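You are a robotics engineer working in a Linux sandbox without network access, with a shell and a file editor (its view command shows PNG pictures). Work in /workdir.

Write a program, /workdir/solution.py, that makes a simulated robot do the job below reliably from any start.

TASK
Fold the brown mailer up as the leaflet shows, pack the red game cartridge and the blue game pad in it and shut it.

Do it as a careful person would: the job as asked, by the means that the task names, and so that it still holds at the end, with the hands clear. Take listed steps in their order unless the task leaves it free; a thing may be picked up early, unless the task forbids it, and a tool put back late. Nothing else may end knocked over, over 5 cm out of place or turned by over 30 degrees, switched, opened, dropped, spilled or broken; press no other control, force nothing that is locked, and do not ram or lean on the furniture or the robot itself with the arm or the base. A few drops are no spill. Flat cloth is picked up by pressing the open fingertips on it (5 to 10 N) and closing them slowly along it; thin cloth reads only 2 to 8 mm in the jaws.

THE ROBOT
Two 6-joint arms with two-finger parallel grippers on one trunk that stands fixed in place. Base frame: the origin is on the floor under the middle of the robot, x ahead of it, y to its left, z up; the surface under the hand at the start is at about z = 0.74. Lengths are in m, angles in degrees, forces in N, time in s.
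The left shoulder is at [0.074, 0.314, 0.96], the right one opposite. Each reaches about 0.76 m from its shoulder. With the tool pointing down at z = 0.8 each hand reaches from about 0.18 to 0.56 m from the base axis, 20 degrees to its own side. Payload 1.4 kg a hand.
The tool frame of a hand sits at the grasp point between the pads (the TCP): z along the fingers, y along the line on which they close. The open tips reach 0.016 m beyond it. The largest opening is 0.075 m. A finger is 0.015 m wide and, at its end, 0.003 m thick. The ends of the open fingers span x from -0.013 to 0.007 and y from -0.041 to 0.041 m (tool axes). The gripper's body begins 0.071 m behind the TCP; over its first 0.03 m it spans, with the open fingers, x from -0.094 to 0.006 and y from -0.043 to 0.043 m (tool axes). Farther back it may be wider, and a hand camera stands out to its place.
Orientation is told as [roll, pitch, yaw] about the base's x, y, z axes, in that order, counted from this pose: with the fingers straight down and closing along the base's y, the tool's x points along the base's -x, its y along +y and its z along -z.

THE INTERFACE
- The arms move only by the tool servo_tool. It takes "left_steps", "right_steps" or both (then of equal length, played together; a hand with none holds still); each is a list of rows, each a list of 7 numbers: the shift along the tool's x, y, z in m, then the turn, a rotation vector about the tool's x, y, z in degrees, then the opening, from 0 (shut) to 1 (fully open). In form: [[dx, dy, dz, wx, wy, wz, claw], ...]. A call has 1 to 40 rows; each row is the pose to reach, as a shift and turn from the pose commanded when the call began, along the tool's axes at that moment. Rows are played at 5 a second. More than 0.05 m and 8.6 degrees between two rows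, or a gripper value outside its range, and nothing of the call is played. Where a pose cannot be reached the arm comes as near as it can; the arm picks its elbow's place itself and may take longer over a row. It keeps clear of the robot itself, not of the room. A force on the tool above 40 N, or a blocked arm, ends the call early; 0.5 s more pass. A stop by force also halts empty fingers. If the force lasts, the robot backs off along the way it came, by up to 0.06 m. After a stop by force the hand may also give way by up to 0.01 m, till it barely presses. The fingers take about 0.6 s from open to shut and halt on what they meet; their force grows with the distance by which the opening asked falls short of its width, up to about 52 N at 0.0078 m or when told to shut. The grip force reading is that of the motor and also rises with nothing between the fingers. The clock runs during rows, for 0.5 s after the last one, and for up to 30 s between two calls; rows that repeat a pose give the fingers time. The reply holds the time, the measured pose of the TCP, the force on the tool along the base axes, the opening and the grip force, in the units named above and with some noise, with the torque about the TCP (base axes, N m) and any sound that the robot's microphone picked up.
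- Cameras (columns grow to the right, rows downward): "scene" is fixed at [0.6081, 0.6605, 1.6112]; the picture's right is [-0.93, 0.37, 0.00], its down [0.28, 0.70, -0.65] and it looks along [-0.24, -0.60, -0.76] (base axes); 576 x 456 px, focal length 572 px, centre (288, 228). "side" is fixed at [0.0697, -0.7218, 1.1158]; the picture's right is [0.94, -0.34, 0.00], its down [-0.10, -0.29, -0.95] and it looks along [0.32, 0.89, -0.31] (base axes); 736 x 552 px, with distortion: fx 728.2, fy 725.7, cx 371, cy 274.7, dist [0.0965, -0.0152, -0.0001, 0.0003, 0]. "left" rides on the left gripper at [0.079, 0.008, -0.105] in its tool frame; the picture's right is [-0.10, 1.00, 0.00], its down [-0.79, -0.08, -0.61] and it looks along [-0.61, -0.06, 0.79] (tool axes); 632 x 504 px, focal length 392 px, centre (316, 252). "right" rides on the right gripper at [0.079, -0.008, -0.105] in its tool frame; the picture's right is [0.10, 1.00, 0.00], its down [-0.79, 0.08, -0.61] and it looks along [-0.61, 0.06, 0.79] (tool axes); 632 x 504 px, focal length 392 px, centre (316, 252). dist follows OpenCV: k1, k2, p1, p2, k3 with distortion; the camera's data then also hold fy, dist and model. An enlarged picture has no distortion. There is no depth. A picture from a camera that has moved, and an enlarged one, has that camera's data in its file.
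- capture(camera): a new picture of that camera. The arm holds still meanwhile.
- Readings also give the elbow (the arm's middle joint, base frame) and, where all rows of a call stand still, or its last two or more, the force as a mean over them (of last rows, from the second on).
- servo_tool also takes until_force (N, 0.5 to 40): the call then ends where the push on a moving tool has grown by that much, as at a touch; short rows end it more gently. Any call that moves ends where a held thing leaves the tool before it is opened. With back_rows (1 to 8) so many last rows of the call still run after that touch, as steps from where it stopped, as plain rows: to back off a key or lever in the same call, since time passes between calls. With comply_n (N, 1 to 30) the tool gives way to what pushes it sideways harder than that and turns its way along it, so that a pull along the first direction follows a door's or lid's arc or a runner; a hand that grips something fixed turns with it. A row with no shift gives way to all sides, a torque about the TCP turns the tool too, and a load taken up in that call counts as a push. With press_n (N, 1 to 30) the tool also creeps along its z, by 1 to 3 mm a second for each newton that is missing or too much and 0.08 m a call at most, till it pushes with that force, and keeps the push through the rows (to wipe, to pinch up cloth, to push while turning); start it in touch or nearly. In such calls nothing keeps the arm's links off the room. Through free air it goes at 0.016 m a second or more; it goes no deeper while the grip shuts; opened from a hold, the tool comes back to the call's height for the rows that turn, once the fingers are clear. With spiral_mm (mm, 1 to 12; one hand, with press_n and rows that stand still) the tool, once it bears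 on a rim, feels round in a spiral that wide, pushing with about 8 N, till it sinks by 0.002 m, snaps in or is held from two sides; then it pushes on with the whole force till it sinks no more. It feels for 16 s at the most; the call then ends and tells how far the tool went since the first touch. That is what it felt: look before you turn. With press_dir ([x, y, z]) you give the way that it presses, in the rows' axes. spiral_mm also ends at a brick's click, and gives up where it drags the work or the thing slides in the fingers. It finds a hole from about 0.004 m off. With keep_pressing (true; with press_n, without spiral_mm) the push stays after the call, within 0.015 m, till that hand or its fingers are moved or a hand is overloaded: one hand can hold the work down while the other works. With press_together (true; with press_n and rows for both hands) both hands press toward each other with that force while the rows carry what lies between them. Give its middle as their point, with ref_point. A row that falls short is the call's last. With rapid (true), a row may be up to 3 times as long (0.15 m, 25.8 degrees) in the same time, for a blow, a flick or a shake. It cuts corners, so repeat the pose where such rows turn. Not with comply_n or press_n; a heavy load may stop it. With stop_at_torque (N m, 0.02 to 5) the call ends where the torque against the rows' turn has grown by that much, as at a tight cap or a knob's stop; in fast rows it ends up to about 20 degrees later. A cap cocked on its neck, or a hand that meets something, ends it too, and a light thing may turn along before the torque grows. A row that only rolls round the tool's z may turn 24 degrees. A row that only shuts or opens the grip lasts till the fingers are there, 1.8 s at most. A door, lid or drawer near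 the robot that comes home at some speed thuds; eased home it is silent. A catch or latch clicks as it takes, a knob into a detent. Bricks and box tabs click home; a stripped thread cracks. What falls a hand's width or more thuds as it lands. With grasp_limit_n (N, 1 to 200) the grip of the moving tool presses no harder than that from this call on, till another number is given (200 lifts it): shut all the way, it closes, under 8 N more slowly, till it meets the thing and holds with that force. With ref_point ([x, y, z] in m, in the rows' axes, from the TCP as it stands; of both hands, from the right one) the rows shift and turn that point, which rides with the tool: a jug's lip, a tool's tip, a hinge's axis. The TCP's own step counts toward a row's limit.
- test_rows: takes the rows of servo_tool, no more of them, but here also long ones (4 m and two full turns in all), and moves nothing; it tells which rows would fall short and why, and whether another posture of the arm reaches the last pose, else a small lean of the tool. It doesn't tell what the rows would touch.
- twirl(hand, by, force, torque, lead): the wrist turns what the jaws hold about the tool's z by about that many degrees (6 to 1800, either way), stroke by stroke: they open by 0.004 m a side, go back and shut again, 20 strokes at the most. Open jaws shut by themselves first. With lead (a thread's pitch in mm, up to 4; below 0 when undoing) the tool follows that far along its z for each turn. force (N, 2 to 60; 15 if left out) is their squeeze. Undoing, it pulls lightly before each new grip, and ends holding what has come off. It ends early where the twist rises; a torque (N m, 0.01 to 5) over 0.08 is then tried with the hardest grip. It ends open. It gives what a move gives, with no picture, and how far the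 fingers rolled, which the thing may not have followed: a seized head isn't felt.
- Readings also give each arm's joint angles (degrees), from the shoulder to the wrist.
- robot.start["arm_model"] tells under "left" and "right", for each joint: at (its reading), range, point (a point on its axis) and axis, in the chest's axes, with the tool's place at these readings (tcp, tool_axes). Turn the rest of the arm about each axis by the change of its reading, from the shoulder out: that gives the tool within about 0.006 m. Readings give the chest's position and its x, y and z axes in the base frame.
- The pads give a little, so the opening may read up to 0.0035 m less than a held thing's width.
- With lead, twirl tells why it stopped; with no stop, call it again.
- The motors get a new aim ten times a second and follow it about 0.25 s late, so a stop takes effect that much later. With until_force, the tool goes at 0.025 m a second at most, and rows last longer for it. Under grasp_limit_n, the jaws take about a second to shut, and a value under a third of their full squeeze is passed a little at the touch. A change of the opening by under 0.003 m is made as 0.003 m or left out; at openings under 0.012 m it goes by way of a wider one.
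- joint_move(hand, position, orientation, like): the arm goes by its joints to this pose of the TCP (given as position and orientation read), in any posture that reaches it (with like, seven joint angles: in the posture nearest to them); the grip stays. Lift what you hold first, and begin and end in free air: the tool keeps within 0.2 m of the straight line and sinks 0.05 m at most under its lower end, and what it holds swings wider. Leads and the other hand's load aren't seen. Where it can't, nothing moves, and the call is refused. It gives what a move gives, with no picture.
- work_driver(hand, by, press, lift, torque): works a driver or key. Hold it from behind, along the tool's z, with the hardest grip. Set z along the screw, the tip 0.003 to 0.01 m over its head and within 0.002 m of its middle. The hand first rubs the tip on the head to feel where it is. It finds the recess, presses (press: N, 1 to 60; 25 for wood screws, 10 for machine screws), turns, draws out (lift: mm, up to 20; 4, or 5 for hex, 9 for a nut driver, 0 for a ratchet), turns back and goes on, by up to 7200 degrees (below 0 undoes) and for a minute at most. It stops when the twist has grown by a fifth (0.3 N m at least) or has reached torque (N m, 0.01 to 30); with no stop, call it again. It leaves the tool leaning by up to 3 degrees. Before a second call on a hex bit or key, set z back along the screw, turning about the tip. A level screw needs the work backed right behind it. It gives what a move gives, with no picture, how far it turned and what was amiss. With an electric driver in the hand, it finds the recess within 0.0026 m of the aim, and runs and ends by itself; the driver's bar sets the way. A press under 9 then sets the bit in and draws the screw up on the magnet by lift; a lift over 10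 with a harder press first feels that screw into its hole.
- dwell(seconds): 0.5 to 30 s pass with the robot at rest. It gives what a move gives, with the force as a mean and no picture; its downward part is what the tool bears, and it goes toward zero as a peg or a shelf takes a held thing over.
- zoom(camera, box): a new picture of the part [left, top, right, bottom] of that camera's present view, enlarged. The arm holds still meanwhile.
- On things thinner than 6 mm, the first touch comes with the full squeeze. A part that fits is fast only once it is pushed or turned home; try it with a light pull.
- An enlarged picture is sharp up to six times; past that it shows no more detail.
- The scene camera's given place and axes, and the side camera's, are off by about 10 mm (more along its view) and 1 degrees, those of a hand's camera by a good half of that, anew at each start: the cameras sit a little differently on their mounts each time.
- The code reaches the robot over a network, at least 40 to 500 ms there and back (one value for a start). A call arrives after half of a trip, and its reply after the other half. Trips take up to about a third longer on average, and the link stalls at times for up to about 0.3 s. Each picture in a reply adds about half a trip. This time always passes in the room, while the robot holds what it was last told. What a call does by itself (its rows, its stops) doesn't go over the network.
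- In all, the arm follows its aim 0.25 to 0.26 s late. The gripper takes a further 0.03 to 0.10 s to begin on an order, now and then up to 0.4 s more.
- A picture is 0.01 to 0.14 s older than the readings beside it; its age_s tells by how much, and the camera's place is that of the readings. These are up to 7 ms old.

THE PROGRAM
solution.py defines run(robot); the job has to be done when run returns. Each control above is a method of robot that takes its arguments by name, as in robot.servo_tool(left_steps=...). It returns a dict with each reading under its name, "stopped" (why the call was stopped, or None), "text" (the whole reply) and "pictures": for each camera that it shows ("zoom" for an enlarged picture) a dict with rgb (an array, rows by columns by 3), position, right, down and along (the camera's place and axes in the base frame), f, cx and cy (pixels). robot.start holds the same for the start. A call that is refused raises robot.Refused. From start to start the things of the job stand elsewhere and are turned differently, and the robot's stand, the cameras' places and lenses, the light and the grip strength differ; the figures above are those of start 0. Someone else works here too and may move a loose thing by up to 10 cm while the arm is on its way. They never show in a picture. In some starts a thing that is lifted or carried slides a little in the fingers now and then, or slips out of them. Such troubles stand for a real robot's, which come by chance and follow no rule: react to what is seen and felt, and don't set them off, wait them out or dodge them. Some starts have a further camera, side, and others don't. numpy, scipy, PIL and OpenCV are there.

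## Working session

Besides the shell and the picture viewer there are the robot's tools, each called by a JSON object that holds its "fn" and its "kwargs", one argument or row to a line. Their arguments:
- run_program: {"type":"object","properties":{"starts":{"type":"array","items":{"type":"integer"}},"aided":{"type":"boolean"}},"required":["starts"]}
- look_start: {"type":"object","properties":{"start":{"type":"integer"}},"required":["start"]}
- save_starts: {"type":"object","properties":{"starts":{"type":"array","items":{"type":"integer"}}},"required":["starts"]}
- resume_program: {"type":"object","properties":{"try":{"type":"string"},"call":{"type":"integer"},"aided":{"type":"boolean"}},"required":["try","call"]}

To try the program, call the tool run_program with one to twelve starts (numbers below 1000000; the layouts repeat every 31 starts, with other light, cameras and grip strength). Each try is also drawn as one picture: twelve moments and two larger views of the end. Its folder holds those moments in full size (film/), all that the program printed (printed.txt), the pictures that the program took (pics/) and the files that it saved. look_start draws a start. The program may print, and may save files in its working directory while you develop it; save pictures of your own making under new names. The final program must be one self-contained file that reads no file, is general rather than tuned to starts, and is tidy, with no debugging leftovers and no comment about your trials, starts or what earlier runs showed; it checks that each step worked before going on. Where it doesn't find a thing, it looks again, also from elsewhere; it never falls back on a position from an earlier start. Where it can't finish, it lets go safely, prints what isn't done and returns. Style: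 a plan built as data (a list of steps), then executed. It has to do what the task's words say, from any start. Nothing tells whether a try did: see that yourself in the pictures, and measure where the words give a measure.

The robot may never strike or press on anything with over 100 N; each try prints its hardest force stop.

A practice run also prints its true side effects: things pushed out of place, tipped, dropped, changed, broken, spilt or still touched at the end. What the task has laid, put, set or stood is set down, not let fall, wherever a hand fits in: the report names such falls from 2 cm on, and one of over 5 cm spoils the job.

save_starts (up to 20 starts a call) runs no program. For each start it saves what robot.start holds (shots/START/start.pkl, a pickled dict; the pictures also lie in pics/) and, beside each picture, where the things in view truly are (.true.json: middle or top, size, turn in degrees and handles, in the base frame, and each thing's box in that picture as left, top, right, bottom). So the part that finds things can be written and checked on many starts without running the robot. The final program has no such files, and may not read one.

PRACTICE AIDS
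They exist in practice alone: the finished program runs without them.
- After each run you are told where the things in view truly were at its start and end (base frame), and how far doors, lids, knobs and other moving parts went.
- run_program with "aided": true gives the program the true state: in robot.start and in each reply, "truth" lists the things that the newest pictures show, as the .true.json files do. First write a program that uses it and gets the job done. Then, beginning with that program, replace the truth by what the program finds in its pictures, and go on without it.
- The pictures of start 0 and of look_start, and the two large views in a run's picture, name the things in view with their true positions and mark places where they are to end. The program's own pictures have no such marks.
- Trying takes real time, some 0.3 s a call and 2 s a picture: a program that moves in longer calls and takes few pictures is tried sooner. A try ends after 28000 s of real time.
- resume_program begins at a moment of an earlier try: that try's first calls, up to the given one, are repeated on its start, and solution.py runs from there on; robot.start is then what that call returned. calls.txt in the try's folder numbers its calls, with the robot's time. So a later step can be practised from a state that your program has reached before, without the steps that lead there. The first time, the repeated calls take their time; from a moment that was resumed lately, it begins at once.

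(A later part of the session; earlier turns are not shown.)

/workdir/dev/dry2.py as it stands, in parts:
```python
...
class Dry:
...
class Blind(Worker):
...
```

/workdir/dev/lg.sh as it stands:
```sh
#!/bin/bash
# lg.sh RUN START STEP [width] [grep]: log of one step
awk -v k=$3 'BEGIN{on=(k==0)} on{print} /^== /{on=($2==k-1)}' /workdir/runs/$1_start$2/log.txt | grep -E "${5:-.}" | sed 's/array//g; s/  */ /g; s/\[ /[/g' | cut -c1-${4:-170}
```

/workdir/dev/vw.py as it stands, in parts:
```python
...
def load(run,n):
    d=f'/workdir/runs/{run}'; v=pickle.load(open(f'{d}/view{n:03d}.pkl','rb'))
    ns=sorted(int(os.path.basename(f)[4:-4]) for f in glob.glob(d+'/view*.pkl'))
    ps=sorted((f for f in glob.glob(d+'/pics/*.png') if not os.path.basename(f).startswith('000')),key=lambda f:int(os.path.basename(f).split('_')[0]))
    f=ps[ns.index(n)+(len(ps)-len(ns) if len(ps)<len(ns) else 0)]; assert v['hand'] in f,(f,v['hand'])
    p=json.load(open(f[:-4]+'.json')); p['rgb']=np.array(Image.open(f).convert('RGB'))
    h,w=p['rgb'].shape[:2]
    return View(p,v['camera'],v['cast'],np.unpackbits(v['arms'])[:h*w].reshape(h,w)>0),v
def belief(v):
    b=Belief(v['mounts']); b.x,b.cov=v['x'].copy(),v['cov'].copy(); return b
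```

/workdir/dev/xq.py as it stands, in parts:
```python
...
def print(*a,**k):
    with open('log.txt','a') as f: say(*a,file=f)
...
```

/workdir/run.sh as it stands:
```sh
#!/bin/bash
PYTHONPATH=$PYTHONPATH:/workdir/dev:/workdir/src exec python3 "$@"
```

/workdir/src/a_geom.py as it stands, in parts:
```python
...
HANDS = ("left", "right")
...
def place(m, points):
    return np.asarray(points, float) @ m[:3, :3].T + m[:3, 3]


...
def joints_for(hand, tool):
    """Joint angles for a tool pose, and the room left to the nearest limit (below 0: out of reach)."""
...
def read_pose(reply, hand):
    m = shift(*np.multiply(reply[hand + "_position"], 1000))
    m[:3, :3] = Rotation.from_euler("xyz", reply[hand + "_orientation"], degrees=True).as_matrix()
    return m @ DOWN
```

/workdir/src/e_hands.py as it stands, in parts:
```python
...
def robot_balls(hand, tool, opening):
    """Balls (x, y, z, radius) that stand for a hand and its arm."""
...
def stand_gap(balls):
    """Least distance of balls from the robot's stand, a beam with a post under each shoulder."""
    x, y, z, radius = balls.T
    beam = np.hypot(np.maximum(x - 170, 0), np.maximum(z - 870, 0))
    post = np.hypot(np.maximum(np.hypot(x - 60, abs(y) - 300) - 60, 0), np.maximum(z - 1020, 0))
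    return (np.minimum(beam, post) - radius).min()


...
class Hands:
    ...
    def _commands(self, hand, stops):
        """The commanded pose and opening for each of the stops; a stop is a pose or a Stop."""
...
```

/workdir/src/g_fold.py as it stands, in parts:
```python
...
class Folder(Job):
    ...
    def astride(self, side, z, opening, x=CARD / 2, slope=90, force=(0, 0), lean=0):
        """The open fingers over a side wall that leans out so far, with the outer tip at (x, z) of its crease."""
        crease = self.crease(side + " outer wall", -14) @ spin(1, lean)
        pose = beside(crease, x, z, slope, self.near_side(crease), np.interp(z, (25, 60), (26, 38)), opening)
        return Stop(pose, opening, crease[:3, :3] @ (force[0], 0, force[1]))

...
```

```bash
cd /workdir; sed -n '374,377p' runs/055_start31/calls.txt | cut -c1-400; for s in 31 48; do echo "--- $s"; dev/lg.sh 055 $s 12 150 'slide|press|click|curled|meet|up op'; done; echo --- 35; dev/lg.sh 055 35 15 150 'slide|press|click|curled|meet|up op|sweep|lifted'; for s in 48 54; do echo "--- $s"; dev/lg.sh 055 $s 15 150 | grep -v 'see#' | tail -12; done
```

```text
374 853.3 s servo_tool
375 854.5 s servo_tool
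376 856.9 s servo_tool
377 860.1 s servo_tool
--- 31
 #242 curled r39 b108 y2 Fr-3.9 Ft1.9 op27.4 | Rwaltop 96.2 Rinnwal 50.5 fro 86.2 x 389 y 0 yaw -91 til 0
 #249 slide 8 0 z19 g34.0 op8.6 | Rwaltop 69.8 Rinnwal 110.3 Routwal 90 lid 0.5
 #250 slide 8 11 z19 g34.1 op8.6 | 
 #251 slide 8 17 z19 g34.0 op8.6 | 
 #252 slide 5 14 z19 g34.2 op8.6 | 
 TEXT 253 ["right hand out of reach, approached as far as the arm can: row 8 (row 8: the arm would meet the robot's body; short by 0.004 m and 1.0 deg
 #253 slide 12 24 z19 g35.0 op8.6 | 
 #256 up op22.0 | Rinnwal 108.7
 #261 pressed op0.0 | Rinnwal 107.3
fold the right side: the right tab did not click
 #287 curled r52 b101 y7 Fr-5.7 Ft1.8 op27.0 | y 1
 #293 slide 8 0 z23 g9.3 op9.2 | Rinnwal 111 bac 90.2 x 387 yaw -93 til 1
 #294 slide 8 11 z21 g10.5 op9.2 | Rwaltop 74.5 Rinnwal 105.7 bac 89 til 0
 TEXT 295 ['heard: click']
 #295 slide 8 17 z20 g10.3 op9.4 | Rwaltop 80.7 Rinnwal 99.6 fro 88.3
 #298 up op21.8 | Rinnwal 98.6 yaw -92
 #301 pressed op0.0 | Rwaltop 91.2 Rinnwal 88.1
--- 48
 #250 curled r40 b108 y2 Fr-4.5 Ft2.2 op27.8 | Rwaltop 98.1 Rinnwal 46.5 fro 85.7 x 381 y 11 yaw -85
 #257 slide 8 0 z17 g37.2 op8.6 | Rwaltop 70.1 Rinnwal 110 Loutwal 0.9 x 379 y 12 til 0
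 #258 slide 8 11 z17 g37.7 op8.6 | 
 #259 slide 8 17 z18 g37.1 op8.6 | 
 #260 slide 5 14 z17 g37.7 op8.6 | 
 TEXT 261 ["right hand out of reach, approached as far as the arm can: row 10 (row 10: the arm would meet the robot's body; short by 0.007 m and 1.0 d
 #261 slide 12 24 z17 g37.3 op8.6 | 
 #264 up op21.8 | Rinnwal 108.7
 TEXT 267 ["right hand out of reach, approached as far as the arm can: row 12 (row 12: the arm would meet the robot's body; short by 0.003 m and 0.0 d
 #267 pressed op0.0 | Rinnwal 107.4
fold the right side: the right tab did not click
 #292 curled r50 b100 y4 Fr-4.4 Ft1.4 op26.9 | Rinnwal 105.8
 #298 slide 8 0 z22 g24.5 op9.0 | Rwaltop 72.8 Rinnwal 107.4 y 13
 #299 slide 8 11 z22 g25.0 op9.0 | 
 #300 slide 8 17 z22 g24.7 op9.0 | 
 #301 slide 5 14 z22 g24.7 op9.0 | 
 #302 slide 12 24 z21 g24.8 op9.0 | Rwaltop 74.5 Rinnwal 105.8
 #305 up op22.1 | Rwaltop 76.1 Rinnwal 103 y 12
 TEXT 308 ['heard: click']
 #308 pressed op0.0 | Rwaltop 86 Rinnwal 93.3 fro 88.5
--- 35
 #375 lifted r100 b27 y-2 Fr-1.1 Ft1.2 op0.0 | Loutwal 21.7 Linnwal 9.2 Lwaltop 10.2 yaw -85 til 0
 #376 sweep 62 r97 b60 y-1 Fr1.9 Ft1.1 op0.0 | Loutwal 55.2 Linnwal 6.4 Lwaltop 7.4 Lfroear 86.7
 #377 sweep 92 r96 b90 y1 Fr0.6 Ft1.0 op0.0 | Loutwal 87.2 Linnwal 5.3 Lwaltop 6.2 Lfroear 89.2
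 #378 curled r37 b111 y-3 Fr-2.1 Ft1.2 op27.3 | Lbacear 89.7 Loutwal 90.2 Linnwal 46.6 Lwaltop 99.1
 #385 slide 8 0 z20 g37.7 op8.5 | Linnwal 110.1 Lwaltop 70 y 9
 #386 slide 8 11 z21 g38.0 op8.5 | 
 #387 slide 8 17 z22 g38.4 op8.5 | 
 #388 slide 5 14 z21 g38.1 op8.5 | 
 #389 slide 12 24 z19 g37.7 op8.5 | Linnwal 109 Lwaltop 71.2
 #392 up op21.6 | Lwaltop 69.7
 #394 pressed op0.0 | Rwaltop 92 Linnwal 107.9
fold the left side: the left tab did not click
 #422 curled r41 b98 y2 Fr-1.0 Ft0.2 op27.1 | Linnwal 105.3
 #426 slide 8 0 z18 g20.1 op8.9 | Linnwal 111.8 Lwaltop 68.2 y 9
 #427 slide 8 11 z19 g20.3 op8.9 | 
 #428 slide 8 17 z19 g20.5 op8.9 | Linnwal 106.3 Lwaltop 74
 #429 slide 5 14 z18 g21.0 op8.9 | Linnwal 104.5 Lwaltop 75.7
 TEXT 430 ['heard: click']
 #430 slide 12 24 z16 g20.8 op9.0 | Linnwal 98.5 Lwaltop 81.9
 #433 up op21.7 | Linnwal 97
 #435 pressed op0.0 | Linnwal 93.9 Lwaltop 85.3
--- 48
 TEXT 386 ["left hand out of reach, approached as far as the arm can: row 6 (row 6: the arm would meet the robot's body; short by 0.009 m and 2.0 degr
fold the left side: the left arm was in its own way
 #409 holds op8.6 | fla 26.8 Lwaltop 82.3 Linnwal 96.9 x 374 y 7
 #415 curled r40 b96 y0 Fr0.1 Ft0.3 op26.9 | x 373
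 #421 slide 8 0 z18 g5.7 op9.3 | 
 #422 slide 8 11 z13 g6.0 op9.3 | Lwaltop 84.6 Linnwal 95.8
 #423 slide 8 17 z7 g5.7 op9.3 | fro 89.8
 #424 slide 5 14 z6 g6.0 op9.3 | 
 TEXT 425 ["left hand out of reach, approached as far as the arm can: row 5 (row 5: the arm would meet the robot's body; short by 0.003 m and 1.0 degr
fold the left side: the left arm was in its own way
 TEXT 427 ['stops so far: 1, the hardest at 44 N', 'stopped in row 13 (left hand): the force on the tool passed its limit at 44 N (the readings are fr
END FAILED fold the left side: Trouble('stopped in row 13 (left hand): the force on the tool passed its limit at 44 N (the readings are from after the
--- 54
 #338 sweep 91 r96 b91 y0 Fr3.4 Ft-0.6 op0.0 | Lfroear 89.4 Loutwal 89.4 Lwaltop 6.1 Linnwal 5.2 Lbacear 89.4 yaw -86
 #339 curled r34 b112 y-1 Fr-0.7 Ft0.7 op27.5 | Lwaltop 98.8 Linnwal 51.8
 TEXT 344 ['stopped in row 3 (left hand): the held thing left the tool; the commanded pose is now the measured one']
 TEXT 345 ['stopped in row 1 (left hand): the held thing left the tool; the commanded pose is now the measured one']
 #347 slide 8 0 z19 g17.2 op8.9 | fro 88.3 Lwaltop 69.7 Linnwal 110.3 y -5 yaw -87
 #348 slide 8 11 z19 g17.8 op8.9 | 
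 #349 slide 8 17 z19 g18.0 op9.0 | Lwaltop 73.1 Linnwal 107.1
 #350 slide 5 14 z19 g17.9 op9.0 | 
 TEXT 351 ["left hand out of reach, approached as far as the arm can: row 8 (row 8: the arm would meet the robot's body; short by 0.003 m and 1.0 degr
fold the left side: the left arm was in its own way
 TEXT 352 ['stops so far: 1, the hardest at 40 N', 'stopped in row 1 (left hand): the force on the tool passed its limit at 40 N (the readings are fro
END FAILED fold the left side: Trouble('stopped in row 1 (left hand): the force on the tool passed its limit at 40 N (the readings are from after the 
```

```bash
cd /workdir; cat > dev/w8.py <<'E'
from dry2 import *
import glob
for s in (33,38,61,48):
    cks=sorted(glob.glob(f'runs/055_start{s}/ck*.pkl'),key=lambda f:int(re.findall(r'ck(\d+)',f)[0]))
    out=[]
    for f in cks[9:]:
        ck=pickle.load(open(f,'rb')); h='right' if not ck['hold'] or ck['hold'][0]=='left' else 'left'
        out.append(f"{h[0]}{(read_pose(ck['reply'],h)-ck['sent'][h])[:3,3].round().astype(int)}")
    print(s,*out)
    ck=pickle.load(open(cks[-1],'rb'))
    j=Blind(Dry(0)); j.belief.x=ck['x']; j.belief.mounts=ck['mounts']
    for side in HANDS:
      for z,op,x,f in ((61,0,-4.5,0),(61,0,-4.5,14),(16,9.5,1.4,17),(16,9.5,1.4,24)):
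        c=j.hands._commands(side,[j.astride(side,z,op,x,force=(0,-f))])[0][0]
        B=robot_balls(side,c,op); k=np.argmin([stand_gap(b[None]) for b in B]); q=joints_for(side,c)[0]
        print('  ',side,z,f,round(stand_gap(B)),k-len(B),B[k].round(),q.round(),'cam',place(c,(85,0,-120)).round())
E
./run.sh dev/w8.py
```

```text
33 r[ 0  1 -1] r[-1  0 -3] r[ 0  1 -1] r[ 5  5 12] l[-1  1 -5] l[-3  1 -6]
   left 61 0 20 -8 [210.  73. 858.  20.] [-45.  18.  39.   7.  27. -41.] cam [210.  73. 858.]
   left 61 14 -19 -8 [171. 103. 845.  20.] [-45.  22.  42.  14.  22. -41.] cam [171. 103. 845.]
   left 16 17 -1 -8 [189. 100. 829.  20.] [-40.  33.  35.  17.  14. -40.] cam [189. 100. 829.]
   left 16 24 -15 -8 [175. 111. 826.  20.] [-40.  35.  36.  19.  13. -40.] cam [175. 111. 826.]
   right 61 0 25 -8 [215. -86. 857.  20.] [ 46.  17.  40.   1. -26.  30.] cam [215. -86. 857.]
   right 61 14 -17 -8 [ 173. -121.  845.   20.] [ 46.  21.  43.   9. -22.  30.] cam [ 173. -121.  845.]
   right 16 17 -1 -8 [ 189. -117.  828.   20.] [ 42.  33.  35.  14. -14.  29.] cam [ 189. -117.  828.]
   right 16 24 -17 -8 [ 173. -129.  827.   20.] [ 42.  35.  37.  16. -13.  30.] cam [ 173. -129.  827.]
38 r[ 0 -1 -1] r[ 1 -1 -1] r[-1  0 -1] r[-1  0 -2] l[ 0  1 -3] l[-1  1 -4]
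   left 61 0 21 -8 [211.  71. 857.  20.] [-44.  18.  39.   8.  28. -44.] cam [211.  71. 857.]
   left 61 14 -18 -8 [172. 100. 844.  20.] [-44.  22.  42.  15.  24. -44.] cam [172. 100. 844.]
   left 16 17 0 -8 [190.  97. 828.  20.] [-40.  33.  35.  17.  15. -43.] cam [190.  97. 828.]
   left 16 24 -14 -8 [176. 107. 825.  20.] [-40.  35.  36.  19.  14. -43.] cam [176. 107. 825.]
   right 61 0 30 -8 [220. -78. 859.  20.] [ 43.  17.  40.  -0. -21.  35.] cam [220. -78. 859.]
   right 61 14 -14 -8 [ 176. -115.  845.   20.] [ 43.  21.  44.   9. -18.  34.] cam [ 176. -115.  845.]
   right 16 17 5 -8 [ 195. -110.  828.   20.] [ 39.  33.  35.  14. -11.  34.] cam [ 195. -110.  828.]
   right 16 24 -11 -8 [ 179. -122.  826.   20.] [ 39.  35.  36.  17. -11.  34.] cam [ 179. -122.  826.]
61 r[ 1  0 -1] r[-1  0 -2] r[ 0  1 -1] r[3 4 3] l[ 0  2 -3] l[-2  0 -4]
   left 61 0 23 -8 [213.  79. 859.  20.] [-42.  17.  40.   7.  24. -43.] cam [213.  79. 859.]
   left 61 14 -16 -8 [174. 108. 847.  20.] [-42.  21.  43.  13.  20. -43.] cam [174. 108. 847.]
   left 16 17 4 -8 [194. 104. 831.  20.] [-37.  33.  36.  17.  13. -42.] cam [194. 104. 831.]
   left 16 24 -10 -8 [180. 114. 828.  20.] [-37.  34.  37.  19.  12. -42.] cam [180. 114. 828.]
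   right 61 0 26 -8 [216. -79. 860.  20.] [ 44.  18.  39.   3. -22.  36.] cam [216. -79. 860.]
   right 61 14 -15 -8 [ 175. -112.  847.   20.] [ 44.  22.  42.  11. -18.  36.] cam [ 175. -112.  847.]
   right 16 17 4 -8 [ 194. -108.  830.   20.] [ 39.  34.  34.  15. -11.  35.] cam [ 194. -108.  830.]
   right 16 24 -11 -8 [ 179. -119.  828.   20.] [ 39.  36.  35.  18. -11.  35.] cam [ 179. -119.  828.]
48 r[ 1  1 -1] r[ 1 -1 -2] r[-1  0 -1] r[3 3 6] l[-2  1 -3] l[-2  2 -4]
   left 61 0 14 -8 [204.  73. 859.  20.] [-46.  17.  40.   8.  28. -43.] cam [204.  73. 859.]
   left 61 14 -20 -8 [166. 102. 847.  20.] [-46.  21.  43.  15.  24. -43.] cam [166. 102. 847.]
   left 16 17 -7 -8 [183. 100. 831.  20.] [-41.  32.  36.  17.  15. -42.] cam [183. 100. 831.]
   left 16 24 -20 -8 [170. 110. 828.  20.] [-41.  34.  37.  19.  14. -42.] cam [170. 110. 828.]
   right 61 0 24 -8 [214. -84. 860.  20.] [ 45.  17.  41.   0. -22.  32.] cam [214. -84. 860.]
   right 61 14 -18 -8 [ 172. -120.  847.   20.] [ 45.  20.  44.   9. -19.  32.] cam [ 172. -120.  847.]
   right 16 17 -1 -8 [ 189. -115.  831.   20.] [ 41.  32.  36.  14. -12.  31.] cam [ 189. -115.  831.]
   right 16 24 -16 -8 [ 174. -128.  829.   20.] [ 41.  34.  37.  17. -11.  31.] cam [ 174. -128.  829.]
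```

```bash
cd /workdir; for s in 44 47; do echo "--- $s"; dev/lg.sh 055 $s 21 200 | head -22; done; echo --- 40;  dev/lg.sh 055 40 21 200; echo --- 58;  dev/lg.sh 055 58 21 200;  echo --- 35;  dev/lg.sh 055 35 21 200
```

```text
--- 44
 see#547 r q0.89 d[2.6 -2.2 0.1] e[-3.9 7.2 2. ]
 see#551 r q0.88 d[1.3 -1.3 -0. ] e[-2.7 5.9 2. ]
 #556 backs [0.4 55.5 33.7] op0.0 | x 397
 see#560 l q1.0 d[-0.2 1.1 -1. ] e[0.1 7. 1. ]
 #565 settled op37.1 | bac 91.3 lid 46 fla 115.1 x 399 y -24
 #566 in op41.0 | lid 56 fla 123.5
 #567 opened op75.1 | lid 38.7 fla 74.3 x 397 y -22 yaw -87
 #568 down op75.1 | lid 40.2 fla 87 y -23
 #572 shut op75.1 | lid 28.6 fla 69.4 x 384 y -24 yaw -86
 see#574 l q0.07 d[0. 0. 0.] e[-21.9 -12. 20. ] lid 88>88~4.0(21.9)! fla 91>91~2.0(68.8)!
 see#576 l q0.35 d[0. 0. 0.] e[-31.9 -7. 25. ] lid 88>88~5.7(16.7)! fla 91>91~4.5(66.3)!
 see#583 l q0.48 d[0. 0. 0.] e[-2.4 7.4 -180. ] lid 88>88~5.7(25.1)! fla 91>91~4.5(66.6)!
 see#587 l q0.56 d[0. 0. 0.] e[0.3 8.6 0. ] lid 88>88~5.7(27.0)! fla 91>91~4.5(66.6)!
 see#591 l q0.26 d[0. 0. 0.] e[-20.1 26.3 -73. ] lid 88>88~5.7(21.5)! fla 91>91~4.5(66.7)!
 see#602 l q0.76 d[5. -7. 4.6] e[-2.3 6.8 0.8] lid 88>86~1.8(23.6)! fla 91>91~4.4(66.9)!
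 see#604 l q0.87 d[0.9 -0.7 0. ] e[-2.5 9.2 0.8] lid 86>25~1.3(23.6) fla 91>93~1.5(69.2)! Linnwal 87>87~5.4(92.1)!
 see#606 l q0.44 d[0. 0. 0.] e[-2.5 9.2 0.8] lid 25>25~1.3(23.6) fla 93>93~1.5(69.2)! Linnwal 87>87~5.4(92.1)!
 see#608 l q0.86 d[2. -1.5 0.1] e[-0.5 7.6 0.9] lid 25>22~1.5(23.6) fla 93>93~2.3(69.2)! Linnwal 87>87~6.7(92.1)!
shut the lid: the lid stands at 22 degrees
 see#611 l q0.87 d[-1.9 0.1 -0.2] e[-2.4 7.7 0.7] lid 22>22~1.3(23.6) fla 93>93~1.9(69.2)! Linnwal 87>87~7.4(92.1)!
 see#613 l q0.79 d[0.3 -0.2 -0.1] e[-2. 7.5 0.5] lid 22>20~1.2(23.6) fla 93>93~1.5(69.2)! Linnwal 87>86~6.0(92.1)!
 see#617 r q0.18 d[0. 0. 0.] e[-23. 4.5 -2.5] fla 93>93~1.6(71.9)!
--- 47
 see#484 r q0.86 d[1. -1.1 -0. ] e[-4. -7.1 -1.4]
 #488 backs [0.7 56.6 34. ] op0.0 | x 376
 see#491 l q0.97 d[-0.1 0.2 -0.2] e[-3.1 -6.9 -1.6]
 #496 settled op38.1 | lid 35.9 fla 125.1 bac 91.3 x 375
 #497 in op42.6 | lid 48.6 fla 126.6 x 376
 #498 opened op74.9 | lid 39.3 fla 82.1
 #499 down op74.9 | lid 42.4 fla 99
 #503 shut op74.9 | lid 24.5 fla 72.5 x 353 y -2 yaw -83
 see#505 l q0.06 d[0. 0. 0.] e[-15.1 -26.9 20.4] lid 88>88~4.0(18.0)! fla 91>91~2.0(71.3)!
 see#507 l q0.33 d[0. 0. 0.] e[-32.1 -21.9 28.4] lid 88>88~5.7(16.1)! fla 91>91~4.5(68.5)!
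 see#512 l q0.8 d[17. -6.8 -0.8] e[-4.1 -9.6 -1.2] lid 88>88~1.9(24.4)! fla 91>91~4.4(68.5)!
 see#514 l q0.75 d[-0.4 -2. -0.1] e[-2.4 -5.6 -3.3] lid 88>26~1.3(23.8) fla 91>93~1.5(68.9)!
 see#516 l q0.38 d[0. 0. 0.] e[-1.4 -4.6 -4.3] lid 26>26~1.3(23.3) fla 93>93~1.5(68.5)!
 see#518 l q0.85 d[-1.7 -2.4 2.7] e[-3.2 -7. -1.6] lid 26>22~1.4(23.3) fla 93>93~1.8(68.5)!
shut the lid: the lid stands at 22 degrees
 see#521 l q0.84 d[-1. -1. 0.1] e[-4.2 -8.1 -1.6] lid 22>22~1.4(23.3) fla 93>92~1.6(68.5)!
 see#523 l q0.5 d[0. 0. 0.] e[-4.2 -8.1 -1.6] lid 22>22~1.4(23.3) fla 92>92~1.6(68.5)!
 see#525 l q0.74 d[-0.3 1.4 0.2] e[-4.5 -6.7 -1.4] lid 22>22~1.0(23.3) fla 92>91~2.4(68.5)!
 see#529 r q0.12 d[0. 0. 0.] e[-33.5 -16.7 -0.4] fla 91>91~2.4(77.5)!
 see#531 r q0.0 d[0. 0. 0.] e[-34.5 -16.7 -0.4] fla 91>91~2.4(72.5)!
 see#533 r q0.79 d[30.6 7.4 -0.6] e[-3.9 -9.3 -0.9] fla 91>91~2.0(72.5)!
 see#535 r q0.88 d[-0.1 0.4 0. ] e[-4. -8.9 -0.9] lid 20>21~1.0(20.7) fla 91>91~1.7(72.5)!
--- 40
 see#467 r q1.0 d[0.7 0.2 -0.1] e[-3.3 -9.5 -1.2]
 #472 backs [0.1 56.4 33.4] op0.0 | 
 see#476 l q1.0 d[-0.1 0.2 -0. ] e[-3.4 -9.3 -1.2]
 #481 settled op36.8 | lid 48.3 fla 116.1 bac 91.2 x 384 y 16 yaw -81
 #482 in op42.8 | lid 71.6 fla 108 x 388 y 17
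 #483 opened op74.6 | lid 67.4 fla 104.1 x 385 y 18
 #484 down op74.6 | lid 91.5 fla 88
 #488 shut op74.6 | 
 see#490 l q1.0 d[0.6 0.4 0.2] e[-4.7 -10. -1.9] lid 88>92~0.5(91.5)
== 21 shut the lid ck490 t=968 cpu=52 [385. 18. -81.] Rwin 91 Rbacear 89 Rfroear 89 Rinnwal 87 Rwaltop 92 fro 89? Routwal 90 lid 92 fla 88? bac 91 Lfroear 89? Lwin 101 Loutwal 90? Lbacear 89 Lwaltop 8
--- 58
 see#488 r q1.0 d[1.2 0.6 -0.3] e[1.1 -7.9 -0.8]
 #491 backs [-0.6 56.7 34.5] op0.0 | 
 see#496 l q1.0 d[-0.3 0.3 -0.1] e[0.8 -7.6 -0.9]
 #501 settled op36.6 | bac 91.3 fla 114.9 lid 51.8 x 387 y 12 yaw -82
 #502 in op41.7 | fla 107.9 lid 73.3 x 389
 #503 opened op74.7 | fla 101.4 lid 74.9 x 386 y 15
 #504 down op74.4 | fla 88 lid 91.5
 #508 shut op74.4 | 
 see#510 l q0.97 d[-0.2 0.3 0.4] e[0.5 -9.3 -1.5] lid 88>92~0.5(91.5)
== 21 shut the lid ck510 t=1124 cpu=61 [386. 15. -82.] Rfroear 89? fro 89? Routwal 90 Rwaltop 92 Lfroear 89? Rinnwal 87 Loutwal 90 Rbacear 89 bac 91 Lwaltop 87 Linnwal 92 Lbacear 89 Rwin 97 fla 88? li
--- 35
 see#561 r q1.0 d[1.9 -1.4 0.1] e[-7.6 -8.3 1.4] POSE!
 see#565 r q0.95 d[0.7 -0.3 -0.1] e[-6.8 -8.6 1.3] POSE!
 #570 backs [0.5 56.4 34.3] op0.0 | x 394 y 12
 see#574 l q0.96 d[-1.3 1. -1.1] e[-5.1 -6.6 0.2]
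 #577 settled op36.7 | fla 120.5 lid 47.3 bac 91.3
 #578 in op41.1 | fla 106.9 lid 71.5 x 395
 #579 opened op74.5 | fla 101.3 lid 75.2 x 393 y 13
 #580 down op74.5 | fla 88 lid 91.5
 #584 shut op74.5 | 
 see#586 l q0.98 d[0.1 0.3 -0.8] e[-4. -7.3 -0.7] lid 88>91~0.9(91.5)
== 21 shut the lid ck586 t=1247 cpu=68 [393. 13. -85.] fla 88 lid 92 Rbacear 89 Rwin 95 Lwin 90? Rwaltop 90 Rinnwal 89 Routwal 90 bac 91 Lbacear 89? Rfroear 89 Loutwal 90? Linnwal 94? Lwaltop 85 fro 8
```

```bash
cd /workdir; for s in 44 47; do echo "--- $s"; for k in 18 19 20; do dev/lg.sh 055 $s $k 150 | sed 's/Rfroear.*fla/.. fla/' | cut -c1-150; done; done
```

```text
--- 44
 see#387 l q1.0 d[-1. 0.3 -0. ] e[-1.7 6.8 1. ]
fold the right wing in: the left hand missed the card
 see#398 l q1.0 d[9.9 -5. -0.7] e[-0.8 8.7 1.3] Rwin 0>0~1.2(0.2)
 see#400 l q1.0 d[0.2 -0.6 -0.1] e[-0.5 8.1 1.2] Rwin 0>-0~1.6(0.2)
 see#405 l q1.0 d[-0.2 -1.1 -0. ] e[-0.7 7. 1.2]
 #410 holds op2.3 | x 393 y -12 til 1
 see#414 r q0.9 d[4.5 1. 0.3] e[-2.2 5. 0.6]
 see#416 r q0.81 d[0.3 1.3 0.1] e[-2. 6.2 0.7] Rwin -1>-0~0.7(0.2)
 see#418 r q1.0 d[-0.5 0.7 0.1] e[-2.5 6.9 0.8] Rwin -0>-1~0.7(0.2)
 see#423 r q0.96 d[0.5 -0.2 -0.2] e[-2. 6.7 0.6]
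 #424 behind r39 b-16 y-6 Fr0.7 Ft-0.4 op0.0 | 
 #425 sweep 18 r38 b19 y-6 Fr-0.5 Ft1.4 op0.0 | fro 91 Rwin 18.5 til 3
 #426 sweep 55 r36 b48 y-6 Fr-0.0 Ft1.6 op0.0 | Rwin 47.2
 #427 sweep 84 r38 b84 y-5 Fr-0.1 Ft1.4 op0.0 | Rwin 86.5 til 2
 #428 sweep 120 r37 b117 y-5 Fr-0.3 Ft1.2 op0.0 | fro 88.6 Rwin 119.1 til 0
 #429 sweep 153 r36 b147 y-4 Fr0.1 Ft3.0 op0.0 | lid -3.5 Rwin 146.6 y -11
 #430 sweep 158 r34 b169 y8 Fr0.7 Ft2.9 op0.0 | lid -5.7 Rwin 161.7
 #431 held r34 b169 y8 Fr0.7 Ft2.8 op0.0 | 
 #432 wing op0.0 | Rwin 95.5
 see#434 r q0.97 d[0.3 0.5 0.2] e[-1.7 6.2 0.8] Rwin 92>97~0.7(95.5)
== 18 fold the right wing in ck434 t=923 cpu=54 [393. -11. -86.] Rfroear 89? fro 88 Rwaltop 92 Routwal 90? Rinnwal 87? Lfroear 89 Linnwal 92 Rbacear 8
 see#442 r q0.95 d[0.7 -0.1 0.1] e[-2. 7.1 1. ]
 #446 holds op2.5 | lid -1.2 y -12 yaw -85
 see#450 l q0.95 d[0.2 -0.3 0.7] e[-0.8 7.8 0.6]
 #451 behind r37 b-33 y-19 Fr0.1 Ft1.7 op0.0 | y -13
 #452 sweep 18 r30 b19 y-15 Fr0.1 Ft2.2 op0.0 | fro 90.1 bac 90.9 Lwin 12.2 til 1
 #453 sweep 55 r24 b46 y-18 Fr0.2 Ft2.8 op0.0 | Lwin 25.1 til 2
 #454 sweep 82 r15 b76 y-21 Fr0.8 Ft4.5 op0.0 | fro 91.1 Lwin 35 lid 8.4 Rwin 96.8 x 394 y -14 yaw -86
 #455 sweep 112 r7 b147 y-25 Fr6.2 Ft3.9 op0.0 | Lwin 52 lid 6.5 x 396 y -17 yaw -88
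 #456 sweep 158 r24 b-122 y-25 Fr9.4 Ft-6.0 op0.0 | fro 89.6 Lwin 69.8 lid -1.6 Rwin 95.5 x 398 y -20 yaw -90 til 0
 #457 held r26 b-122 y-26 Fr7.6 Ft-5.7 op0.0 | y -21
 #458 wing op0.0 | Rwaltop 92 Lwin 39.4 x 394 y -19 yaw -87 til 1
 see#460 l q0.57 d[0. 0. 0.] e[-1.8 12.8 2.6] Lwin 92>92~6.0(39.4)!
 see#462 l q0.92 d[2.8 -5.6 -1.2] e[1. 7.2 1.4] Lwin 92>39~1.2(39.4)
 see#464 l q0.96 d[-1.3 -0.8 -0.2] e[-0.3 6.5 1.2] Lwin 39>39~0.7(39.4)
fold the left wing in: the left wing stands at 39 degrees
 see#471 l q0.97 d[-2.9 1.5 0.2] e[-1.2 6. 0.4] Lwin 39>39~0.7(39.4)
 see#473 l q0.97 d[0.5 0.5 0.1] e[-0.8 6.5 0.5] Lwin 39>40~0.8(39.4)
 see#477 r q0.99 d[-0.5 0.4 -0.1] e[-1.3 6.8 0.5]
 #481 holds op2.5 | lid 1 x 390 y -16 yaw -86
 see#484 l q0.96 d[-1.3 0. 0.5] e[-0.6 6.8 0.9]
 see#486 l q0.96 d[-0.2 -0.3 -0. ] e[-0.7 6.6 0.9] Lwin 39>39~0.6(39.4)
 see#488 l q0.96 d[-0.1 -0.2 -0. ] e[-0.8 6.4 0.9] Lwin 39>39~0.7(39.4?)
 see#491 l q0.95 d[0.2 0.3 0.1] e[-0.6 6.7 1. ]
 #492 behind r31 b13 y-18 Fr0.6 Ft0.5 op0.0 | Rinnwal 87.4 til 0
 #493 sweep 58 r28 b67 y-16 Fr0.9 Ft1.0 op0.0 | Lwin 70.8
 #494 sweep 103 r29 b117 y-16 Fr0.7 Ft1.6 op0.0 | Lwin 115 lid -2.6
 #495 sweep 153 r40 b175 y-26 Fr1.3 Ft1.5 op0.0 | bac 88.6 Lwin 159.9 lid -6.3
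 #496 held r40 b175 y-26 Fr1.0 Ft1.2 op0.0 | 
 #497 wing op0.0 | Lwin 94.7
 see#499 l q0.91 d[-2. 0.5 0. ] e[-2.6 7.2 1. ] Lwin 92>97~0.8(94.7)
== 19 fold the left wing in ck499 t=1061 cpu=66 [390. -16. -86.] Rfroear 89 fro 89 Rwaltop 92 Routwal 90 Rinnwal 87 Lfroear 89? Linnwal 92? Rbacear 89
 see#509 l q0.51 d[0. 0. 0.] e[-2.6 7.2 1. ]
 see#511 l q0.73 d[1.7 0.4 -0.3] e[-0.9 7.6 0.7]
 #519 cage r47 b-149 y-47 Fr13.0 Ft-4.3 op75.1 | lid 1.2 fla 74.9 x 392 til 16
 #520 flap op74.9 | lid -1.2 fla 36 x 393 y -20 yaw -87 til 0
 see#522 l q0.87 d[0.6 -0.3 -0.1] e[-3.2 11.3 1.7] lid 0>-1~1.0(-1.2) fla 56>33~1.3(36.0) POSE!
 see#524 l q0.98 d[0.1 -0.2 -0.1] e[-3.1 11.1 1.6] lid -1>-2~0.8(-1.2) fla 33>35~0.8(36.0) POSE!
bend the flap in: the flap stands at 35 degrees
 see#527 l q0.94 d[1.7 -4.3 -0.7] e[-1.4 6.8 0.9] lid -2>-2~1.3(-1.2) fla 35>38~0.8(36.0)
 see#529 l q1.0 d[0.3 0.1 0.1] e[-1.1 7. 1. ] lid -2>-2~1.1(-1.2) fla 38>36~0.8(36.0)
 see#533 l q1.0 d[0.3 -0.4 -0.1] e[-0.9 6.6 1. ]
 #538 cage r59 b-178 y-45 Fr10.9 Ft3.5 op74.9 | lid 0.3 fla 91.1 x 394 y -21 til 5
 #539 flap op74.9 | fla 47.4 x 400 y -23 yaw -88 til 0
 see#541 l q0.72 d[1.4 -0.2 -0.1] e[-6.5 9.4 1.9] lid -2>-2~1.1(0.0) fla 56>49~1.0(47.4) POSE!
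== 20 bend the flap in ck541 t=1150 cpu=75 [400. -23. -88.] Rfroear 89? fro 89 Rwaltop 92 Routwal 90? Rinnwal 87? Lfroear 89 Linnwal 92 Rbacear 89? Lw
--- 47
 see#372 l q0.99 d[-0.5 0.3 0. ] e[-5. -7.5 -1.3]
 #376 holds op2.6 | til 1
 see#380 r q0.93 d[0.2 0. -0.4] e[-4.8 -7.5 -1.7]
 #381 behind r41 b-18 y-6 Fr0.5 Ft-0.5 op0.0 | 
 #382 sweep 19 r37 b22 y-6 Fr0.7 Ft1.7 op0.0 | Rwin 17.9 fro 91 til 3
 #383 sweep 58 r35 b53 y-6 Fr1.3 Ft1.1 op0.0 | Rwin 50
 #384 sweep 89 r37 b86 y-7 Fr0.8 Ft0.5 op0.0 | Rwin 88 til 2
 #385 sweep 122 r37 b115 y-8 Fr-0.1 Ft0.8 op0.0 | Rwin 117.2 fro 88.6 y 11 til 0
 #386 sweep 151 r36 b142 y-7 Fr0.1 Ft3.4 op0.0 | Rwin 144 lid -3.3
 #387 sweep 158 r34 b169 y6 Fr-0.3 Ft1.4 op0.0 | Rwin 164.5 lid -5.8
 #388 held r34 b169 y6 Fr-0.4 Ft1.3 op0.0 | 
 #389 wing op0.0 | Rwin 97.4
 see#391 r q0.9 d[0.1 1.1 0.2] e[-4.7 -7.4 -1.5] Rwin 92>97~0.6(97.3)
== 18 fold the right wing in ck391 t=874 cpu=44 [380. 11. -84.] Rwin 97 fla 24? Rbacear 89? bac 89 Rfroear 89 Routwal 90? Rwaltop 92 Rinnwal 88? fro 8
 see#399 r q0.96 d[0.3 -0.9 0.2] e[-6.4 -7.3 -1.3]
 #404 holds op2.6 | lid -1.1 x 379 y 9
 see#408 l q0.94 d[-0.2 1. 0.5] e[-3.5 -5.3 -0.8]
 see#413 l q0.94 d[0.1 0.3 0.2] e[-3.5 -5. -0.6]
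 #414 behind r36 b-30 y-10 Fr1.2 Ft2.1 op0.0 | 
 #415 sweep 17 r30 b20 y-8 Fr1.8 Ft1.8 op0.0 | Lwin 12.2 fro 90.4 til 1
 #416 sweep 56 r25 b47 y-10 Fr2.4 Ft1.8 op0.0 | Lwin 27.5 til 2
 #417 sweep 83 r17 b76 y-15 Fr2.1 Ft2.3 op0.0 | lid 10 Lwin 36.3
 #418 sweep 112 r10 b128 y-17 Fr4.3 Ft3.4 op0.0 | lid 9.1 Lwin 53.1 x 380 y 5 yaw -85 til 1
 #419 sweep 158 r22 b-132 y-17 Fr7.0 Ft-3.9 op0.0 | lid -1.1 Lwin 72.7 x 383 y 0 yaw -88 til 0
 #420 held r22 b-133 y-17 Fr6.7 Ft-3.8 op0.0 | y -1
 #421 wing op0.0 | bac 91.1 Rwaltop 91.4 Lwin 41 x 379 y 1 yaw -85
 see#423 l q0.45 d[0. 0. 0.] e[-3.5 2. 0.4] Lwin 92>92~6.0(41.0)!
 see#425 l q0.92 d[-3. -8.9 -0.9] e[-6.4 -6.9 -0.5] Lwin 92>40~1.2(41.0)
 see#427 l q0.92 d[1.3 -0.4 0.1] e[-5.1 -7.3 -0.4] Lwin 40>40~0.8(41.0)
fold the left wing in: the left wing stands at 40 degrees
 see#434 l q0.96 d[-1.1 0.3 0.2] e[-4.2 -8. -1.2] Lwin 40>41~0.8(41.0)
 see#436 l q0.91 d[0.6 0.4 0. ] e[-3.6 -7.6 -1.2] Lwin 41>40~0.8(41.0)
 see#441 r q1.0 d[-1.2 -0.2 -0.4] e[-4.8 -7.8 -1.6]
 #445 holds op2.6 | lid 1.3 x 375 y 3 yaw -84 til 1
 see#450 l q0.9 d[-0.6 -0.7 0.6] e[-3.4 -8.5 -1.1]
 #451 behind r32 b16 y-10 Fr2.7 Ft0.4 op0.0 | til 0
 #452 sweep 59 r33 b72 y-8 Fr2.6 Ft-1.6 op0.0 | Lwin 77.2
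 #453 sweep 108 r34 b113 y-5 Fr0.5 Ft-1.2 op0.0 | lid -1.8 Lwin 116.3 fro 89.4
 #454 sweep 149 r40 b153 y-7 Fr-0.5 Ft-0.4 op0.0 | lid -3.5 Lwin 150.9
 #455 sweep 158 r41 b162 y-8 Fr-0.6 Ft-0.3 op0.0 | Lwin 158.3
 #456 held r41 b163 y-8 Fr-0.7 Ft-0.4 op0.0 | 
 #457 wing op0.0 | Lwin 93.9
 see#459 l q0.83 d[-2.3 0.5 -0. ] e[-5.7 -8. -1.1] Lwin 92>95~0.9(93.9)
== 19 fold the left wing in ck459 t=1016 cpu=53 [375. 3. -84.] Rwin 97 fla 24 Rbacear 89 bac 89 Rfroear 89 Routwal 90 Rwaltop 91 Lwin 94 Rinnwal 88 fr
 see#469 l q0.93 d[2.3 0.9 -0.2] e[-3.4 -7. -1.3]
 see#474 l q0.93 d[0. -0.2 -0. ] e[-3.4 -7.2 -1.4]
 #477 cage r64 b-178 y-46 Fr9.6 Ft2.3 op74.9 | lid 1.8 fla 100.1 bac 89.4 x 376 y 2 til 7
 #478 flap op74.9 | lid -1 fla 52.9 x 377 y 1 til 0
 see#480 l q0.97 d[0.4 -0.7 -0. ] e[-5. -5.9 -1.4] lid -1>-0~1.0(-1.0) fla 56>52~0.8(52.9)
== 20 bend the flap in ck480 t=1059 cpu=55 [377. 1. -84.] Rwin 97 fla 53 Rbacear 89? bac 89 Rfroear 89? Routwal 90? Rwaltop 91 Lwin 94 Rinnwal 88? fro
```

```bash
cd /workdir; for k in 1 2 3; do dev/lg.sh 055 37 $k 170; done; grep -h -A1 "would meet" runs/049_start*/log.txt | grep meet | cut -c1-330 | head -5
```

```text
 item#22 scene red None None 
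 item#24 left red None None 
 item#26 left red [0.4 -0.1] [493.1 55.6] err [4.1 1.6 -0.1]
 item#28 left red [0.4 -0. ] [494.8 56.9] err [5.8 2.9 -0.7]
 #32 picked [-0.4 -0.8 2.5 0.2 -0. 0.2] op52.9 | x 382 y -158 yaw -97
 #36 put [-0.5 -0.3 0.2 -0. -0.1 -0.1] op52.9 | 
 item#39 left red [0.4 -0.3] [500.8 341. ] err [1.8 5. -0.9]
== 1 clear the cartridge away ck40 t=88 cpu=7 [382. -158. -97.] 
 item#41 scene blu [0.7 0.7] [488.2 -358.9] err [15.2 9.1 -1.5]
 item#43 right blu [0.5 0.5] [478.9 -370.9] err [5.9 -2.9 0.8]
 item#45 right blu [0.6 0.5] [478.9 -371.5] err [5.9 -3.5 0.6]
 #52 picked [1.6 1.4 1.9 -0.1 0.2 0.1] op47.0 | 
 #55 put [0.2 2.1 -0.2 -0.2 0. -0.1] op47.0 | 
 item#58 right blu [0.5 0.5] [500.5 -379.1] err [5.5 -3.1 -0. ]
== 2 clear the pad away ck59 t=120 cpu=8 [382. -158. -97.] 
 see#64 l q0.99 d[-0.1 0. 0.1] e[5.9 1.2 -0.1]
 TEXT 66 ['stops so far: 1, the hardest at 40 N', 'stopped in row 33 (right hand): the force on the tool passed its limit at 40 N (the readings are from after the stop); 
lay the blank across: stopped in row 33 (right hand): the force on the tool passed its limit at 40 N (the readings are from after the stop)
 TEXT 67 ['stops so far: 1, the hardest at 40 N']
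 TEXT 68 ['stops so far: 1, the hardest at 40 N']
 TEXT 69 ['stops so far: 1, the hardest at 40 N']
 TEXT 70 ['stops so far: 1, the hardest at 40 N']
 TEXT 71 ['stops so far: 1, the hardest at 40 N']
 TEXT 72 ['stops so far: 1, the hardest at 40 N']
 TEXT 73 ['stops so far: 1, the hardest at 40 N']
 see#74 l q0.15 d[0. 0. 0.] e[30.9 -113.8 61.9]
 TEXT 75 ['stops so far: 1, the hardest at 40 N']
 see#76 l q0.04 d[0. 0. 0.] e[30.9 -113.8 61.9]
 TEXT 77 ['stops so far: 1, the hardest at 40 N']
 see#78 l q0.06 d[0. 0. 0.] e[30.9 -113.8 61.9]
 TEXT 79 ['stops so far: 1, the hardest at 40 N']
 see#80 l q0.14 d[0. 0. 0.] e[30.9 -113.8 61.9]
 TEXT 81 ['stops so far: 1, the hardest at 40 N']
 see#82 l q0.12 d[0. 0. 0.] e[30.9 -113.8 61.9] fro 0>0~7.6(-0.2) bac 0>0~7.6(0.1) lid 0>0~7.6(0.2) fla -0>-0~7.6(0.1) Rbacear 0>0~7.6(0.1) Rfroear -0>-0~7.6(0.0?) Routwa
lay the blank across: the mailer does not look as it should
 TEXT 83 ['stops so far: 1, the hardest at 40 N']
 TEXT 84 ['stops so far: 1, the hardest at 40 N']
 TEXT 85 ['stops so far: 1, the hardest at 40 N']
 TEXT 86 ['stops so far: 1, the hardest at 40 N']
 TEXT 87 ['stops so far: 1, the hardest at 40 N']
 TEXT 88 ['stops so far: 1, the hardest at 40 N']
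 TEXT 89 ['stops so far: 1, the hardest at 40 N']
 TEXT 90 ['stops so far: 1, the hardest at 40 N']
 see#91 l q0.25 d[0. 0. 0.] e[30.9 -113.8 61.9]
 TEXT 92 ['stops so far: 1, the hardest at 40 N']
 see#93 l q0.18 d[0. 0. 0.] e[30.9 -113.8 61.9]
 TEXT 94 ['stops so far: 1, the hardest at 40 N']
 see#95 l q0.1 d[0. 0. 0.] e[30.9 -113.8 61.9]
 TEXT 96 ['stops so far: 1, the hardest at 40 N']
 see#97 l q0.16 d[0. 0. 0.] e[30.9 -113.8 61.9]
 TEXT 98 ['stops so far: 1, the hardest at 40 N']
 see#99 l q0.13 d[0. 0. 0.] e[30.9 -113.8 61.9] fro 0>0~10.7(-0.2) bac 0>0~10.7(0.1) lid 0>0~10.7(0.2) fla -0>-0~10.7(0.1) Rbacear 0>0~10.7(0.1) Rfroear -0>-0~10.7(0.0?) 
lay the blank across: the mailer does not look as it should
END FAILED lay the blank across: Trouble('the mailer does not look as it should') 3 [357. -43. -159.] 
   TEXT 362 ['left hand out of reach, approached as far as the arm can: row 28 (row 28: the arm would meet the other arm; short by 0.005 m and 2.0 degrees)']
   TEXT 363 ['left hand out of reach, approached as far as the arm can: row 1 (row 1: the arm would meet the other arm; short by 0.007 m and 1.0 degrees)']
   TEXT 377 ["left hand out of reach, approached as far as the arm can: row 5 (row 5: the arm would meet the robot's body; short by 0.009 m and 2.0 degrees)"]
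   TEXT 334 ['left hand out of reach, approached as far as the arm can: row 1 (row 1: the arm would meet the other arm; short by 0.008 m and 1.0 degrees)']
   TEXT 335 ['left hand out of reach, approached as far as the arm can: row 1 (row 1: the arm would meet the other arm; short by 0.006 m and 2.0 degrees)']
```

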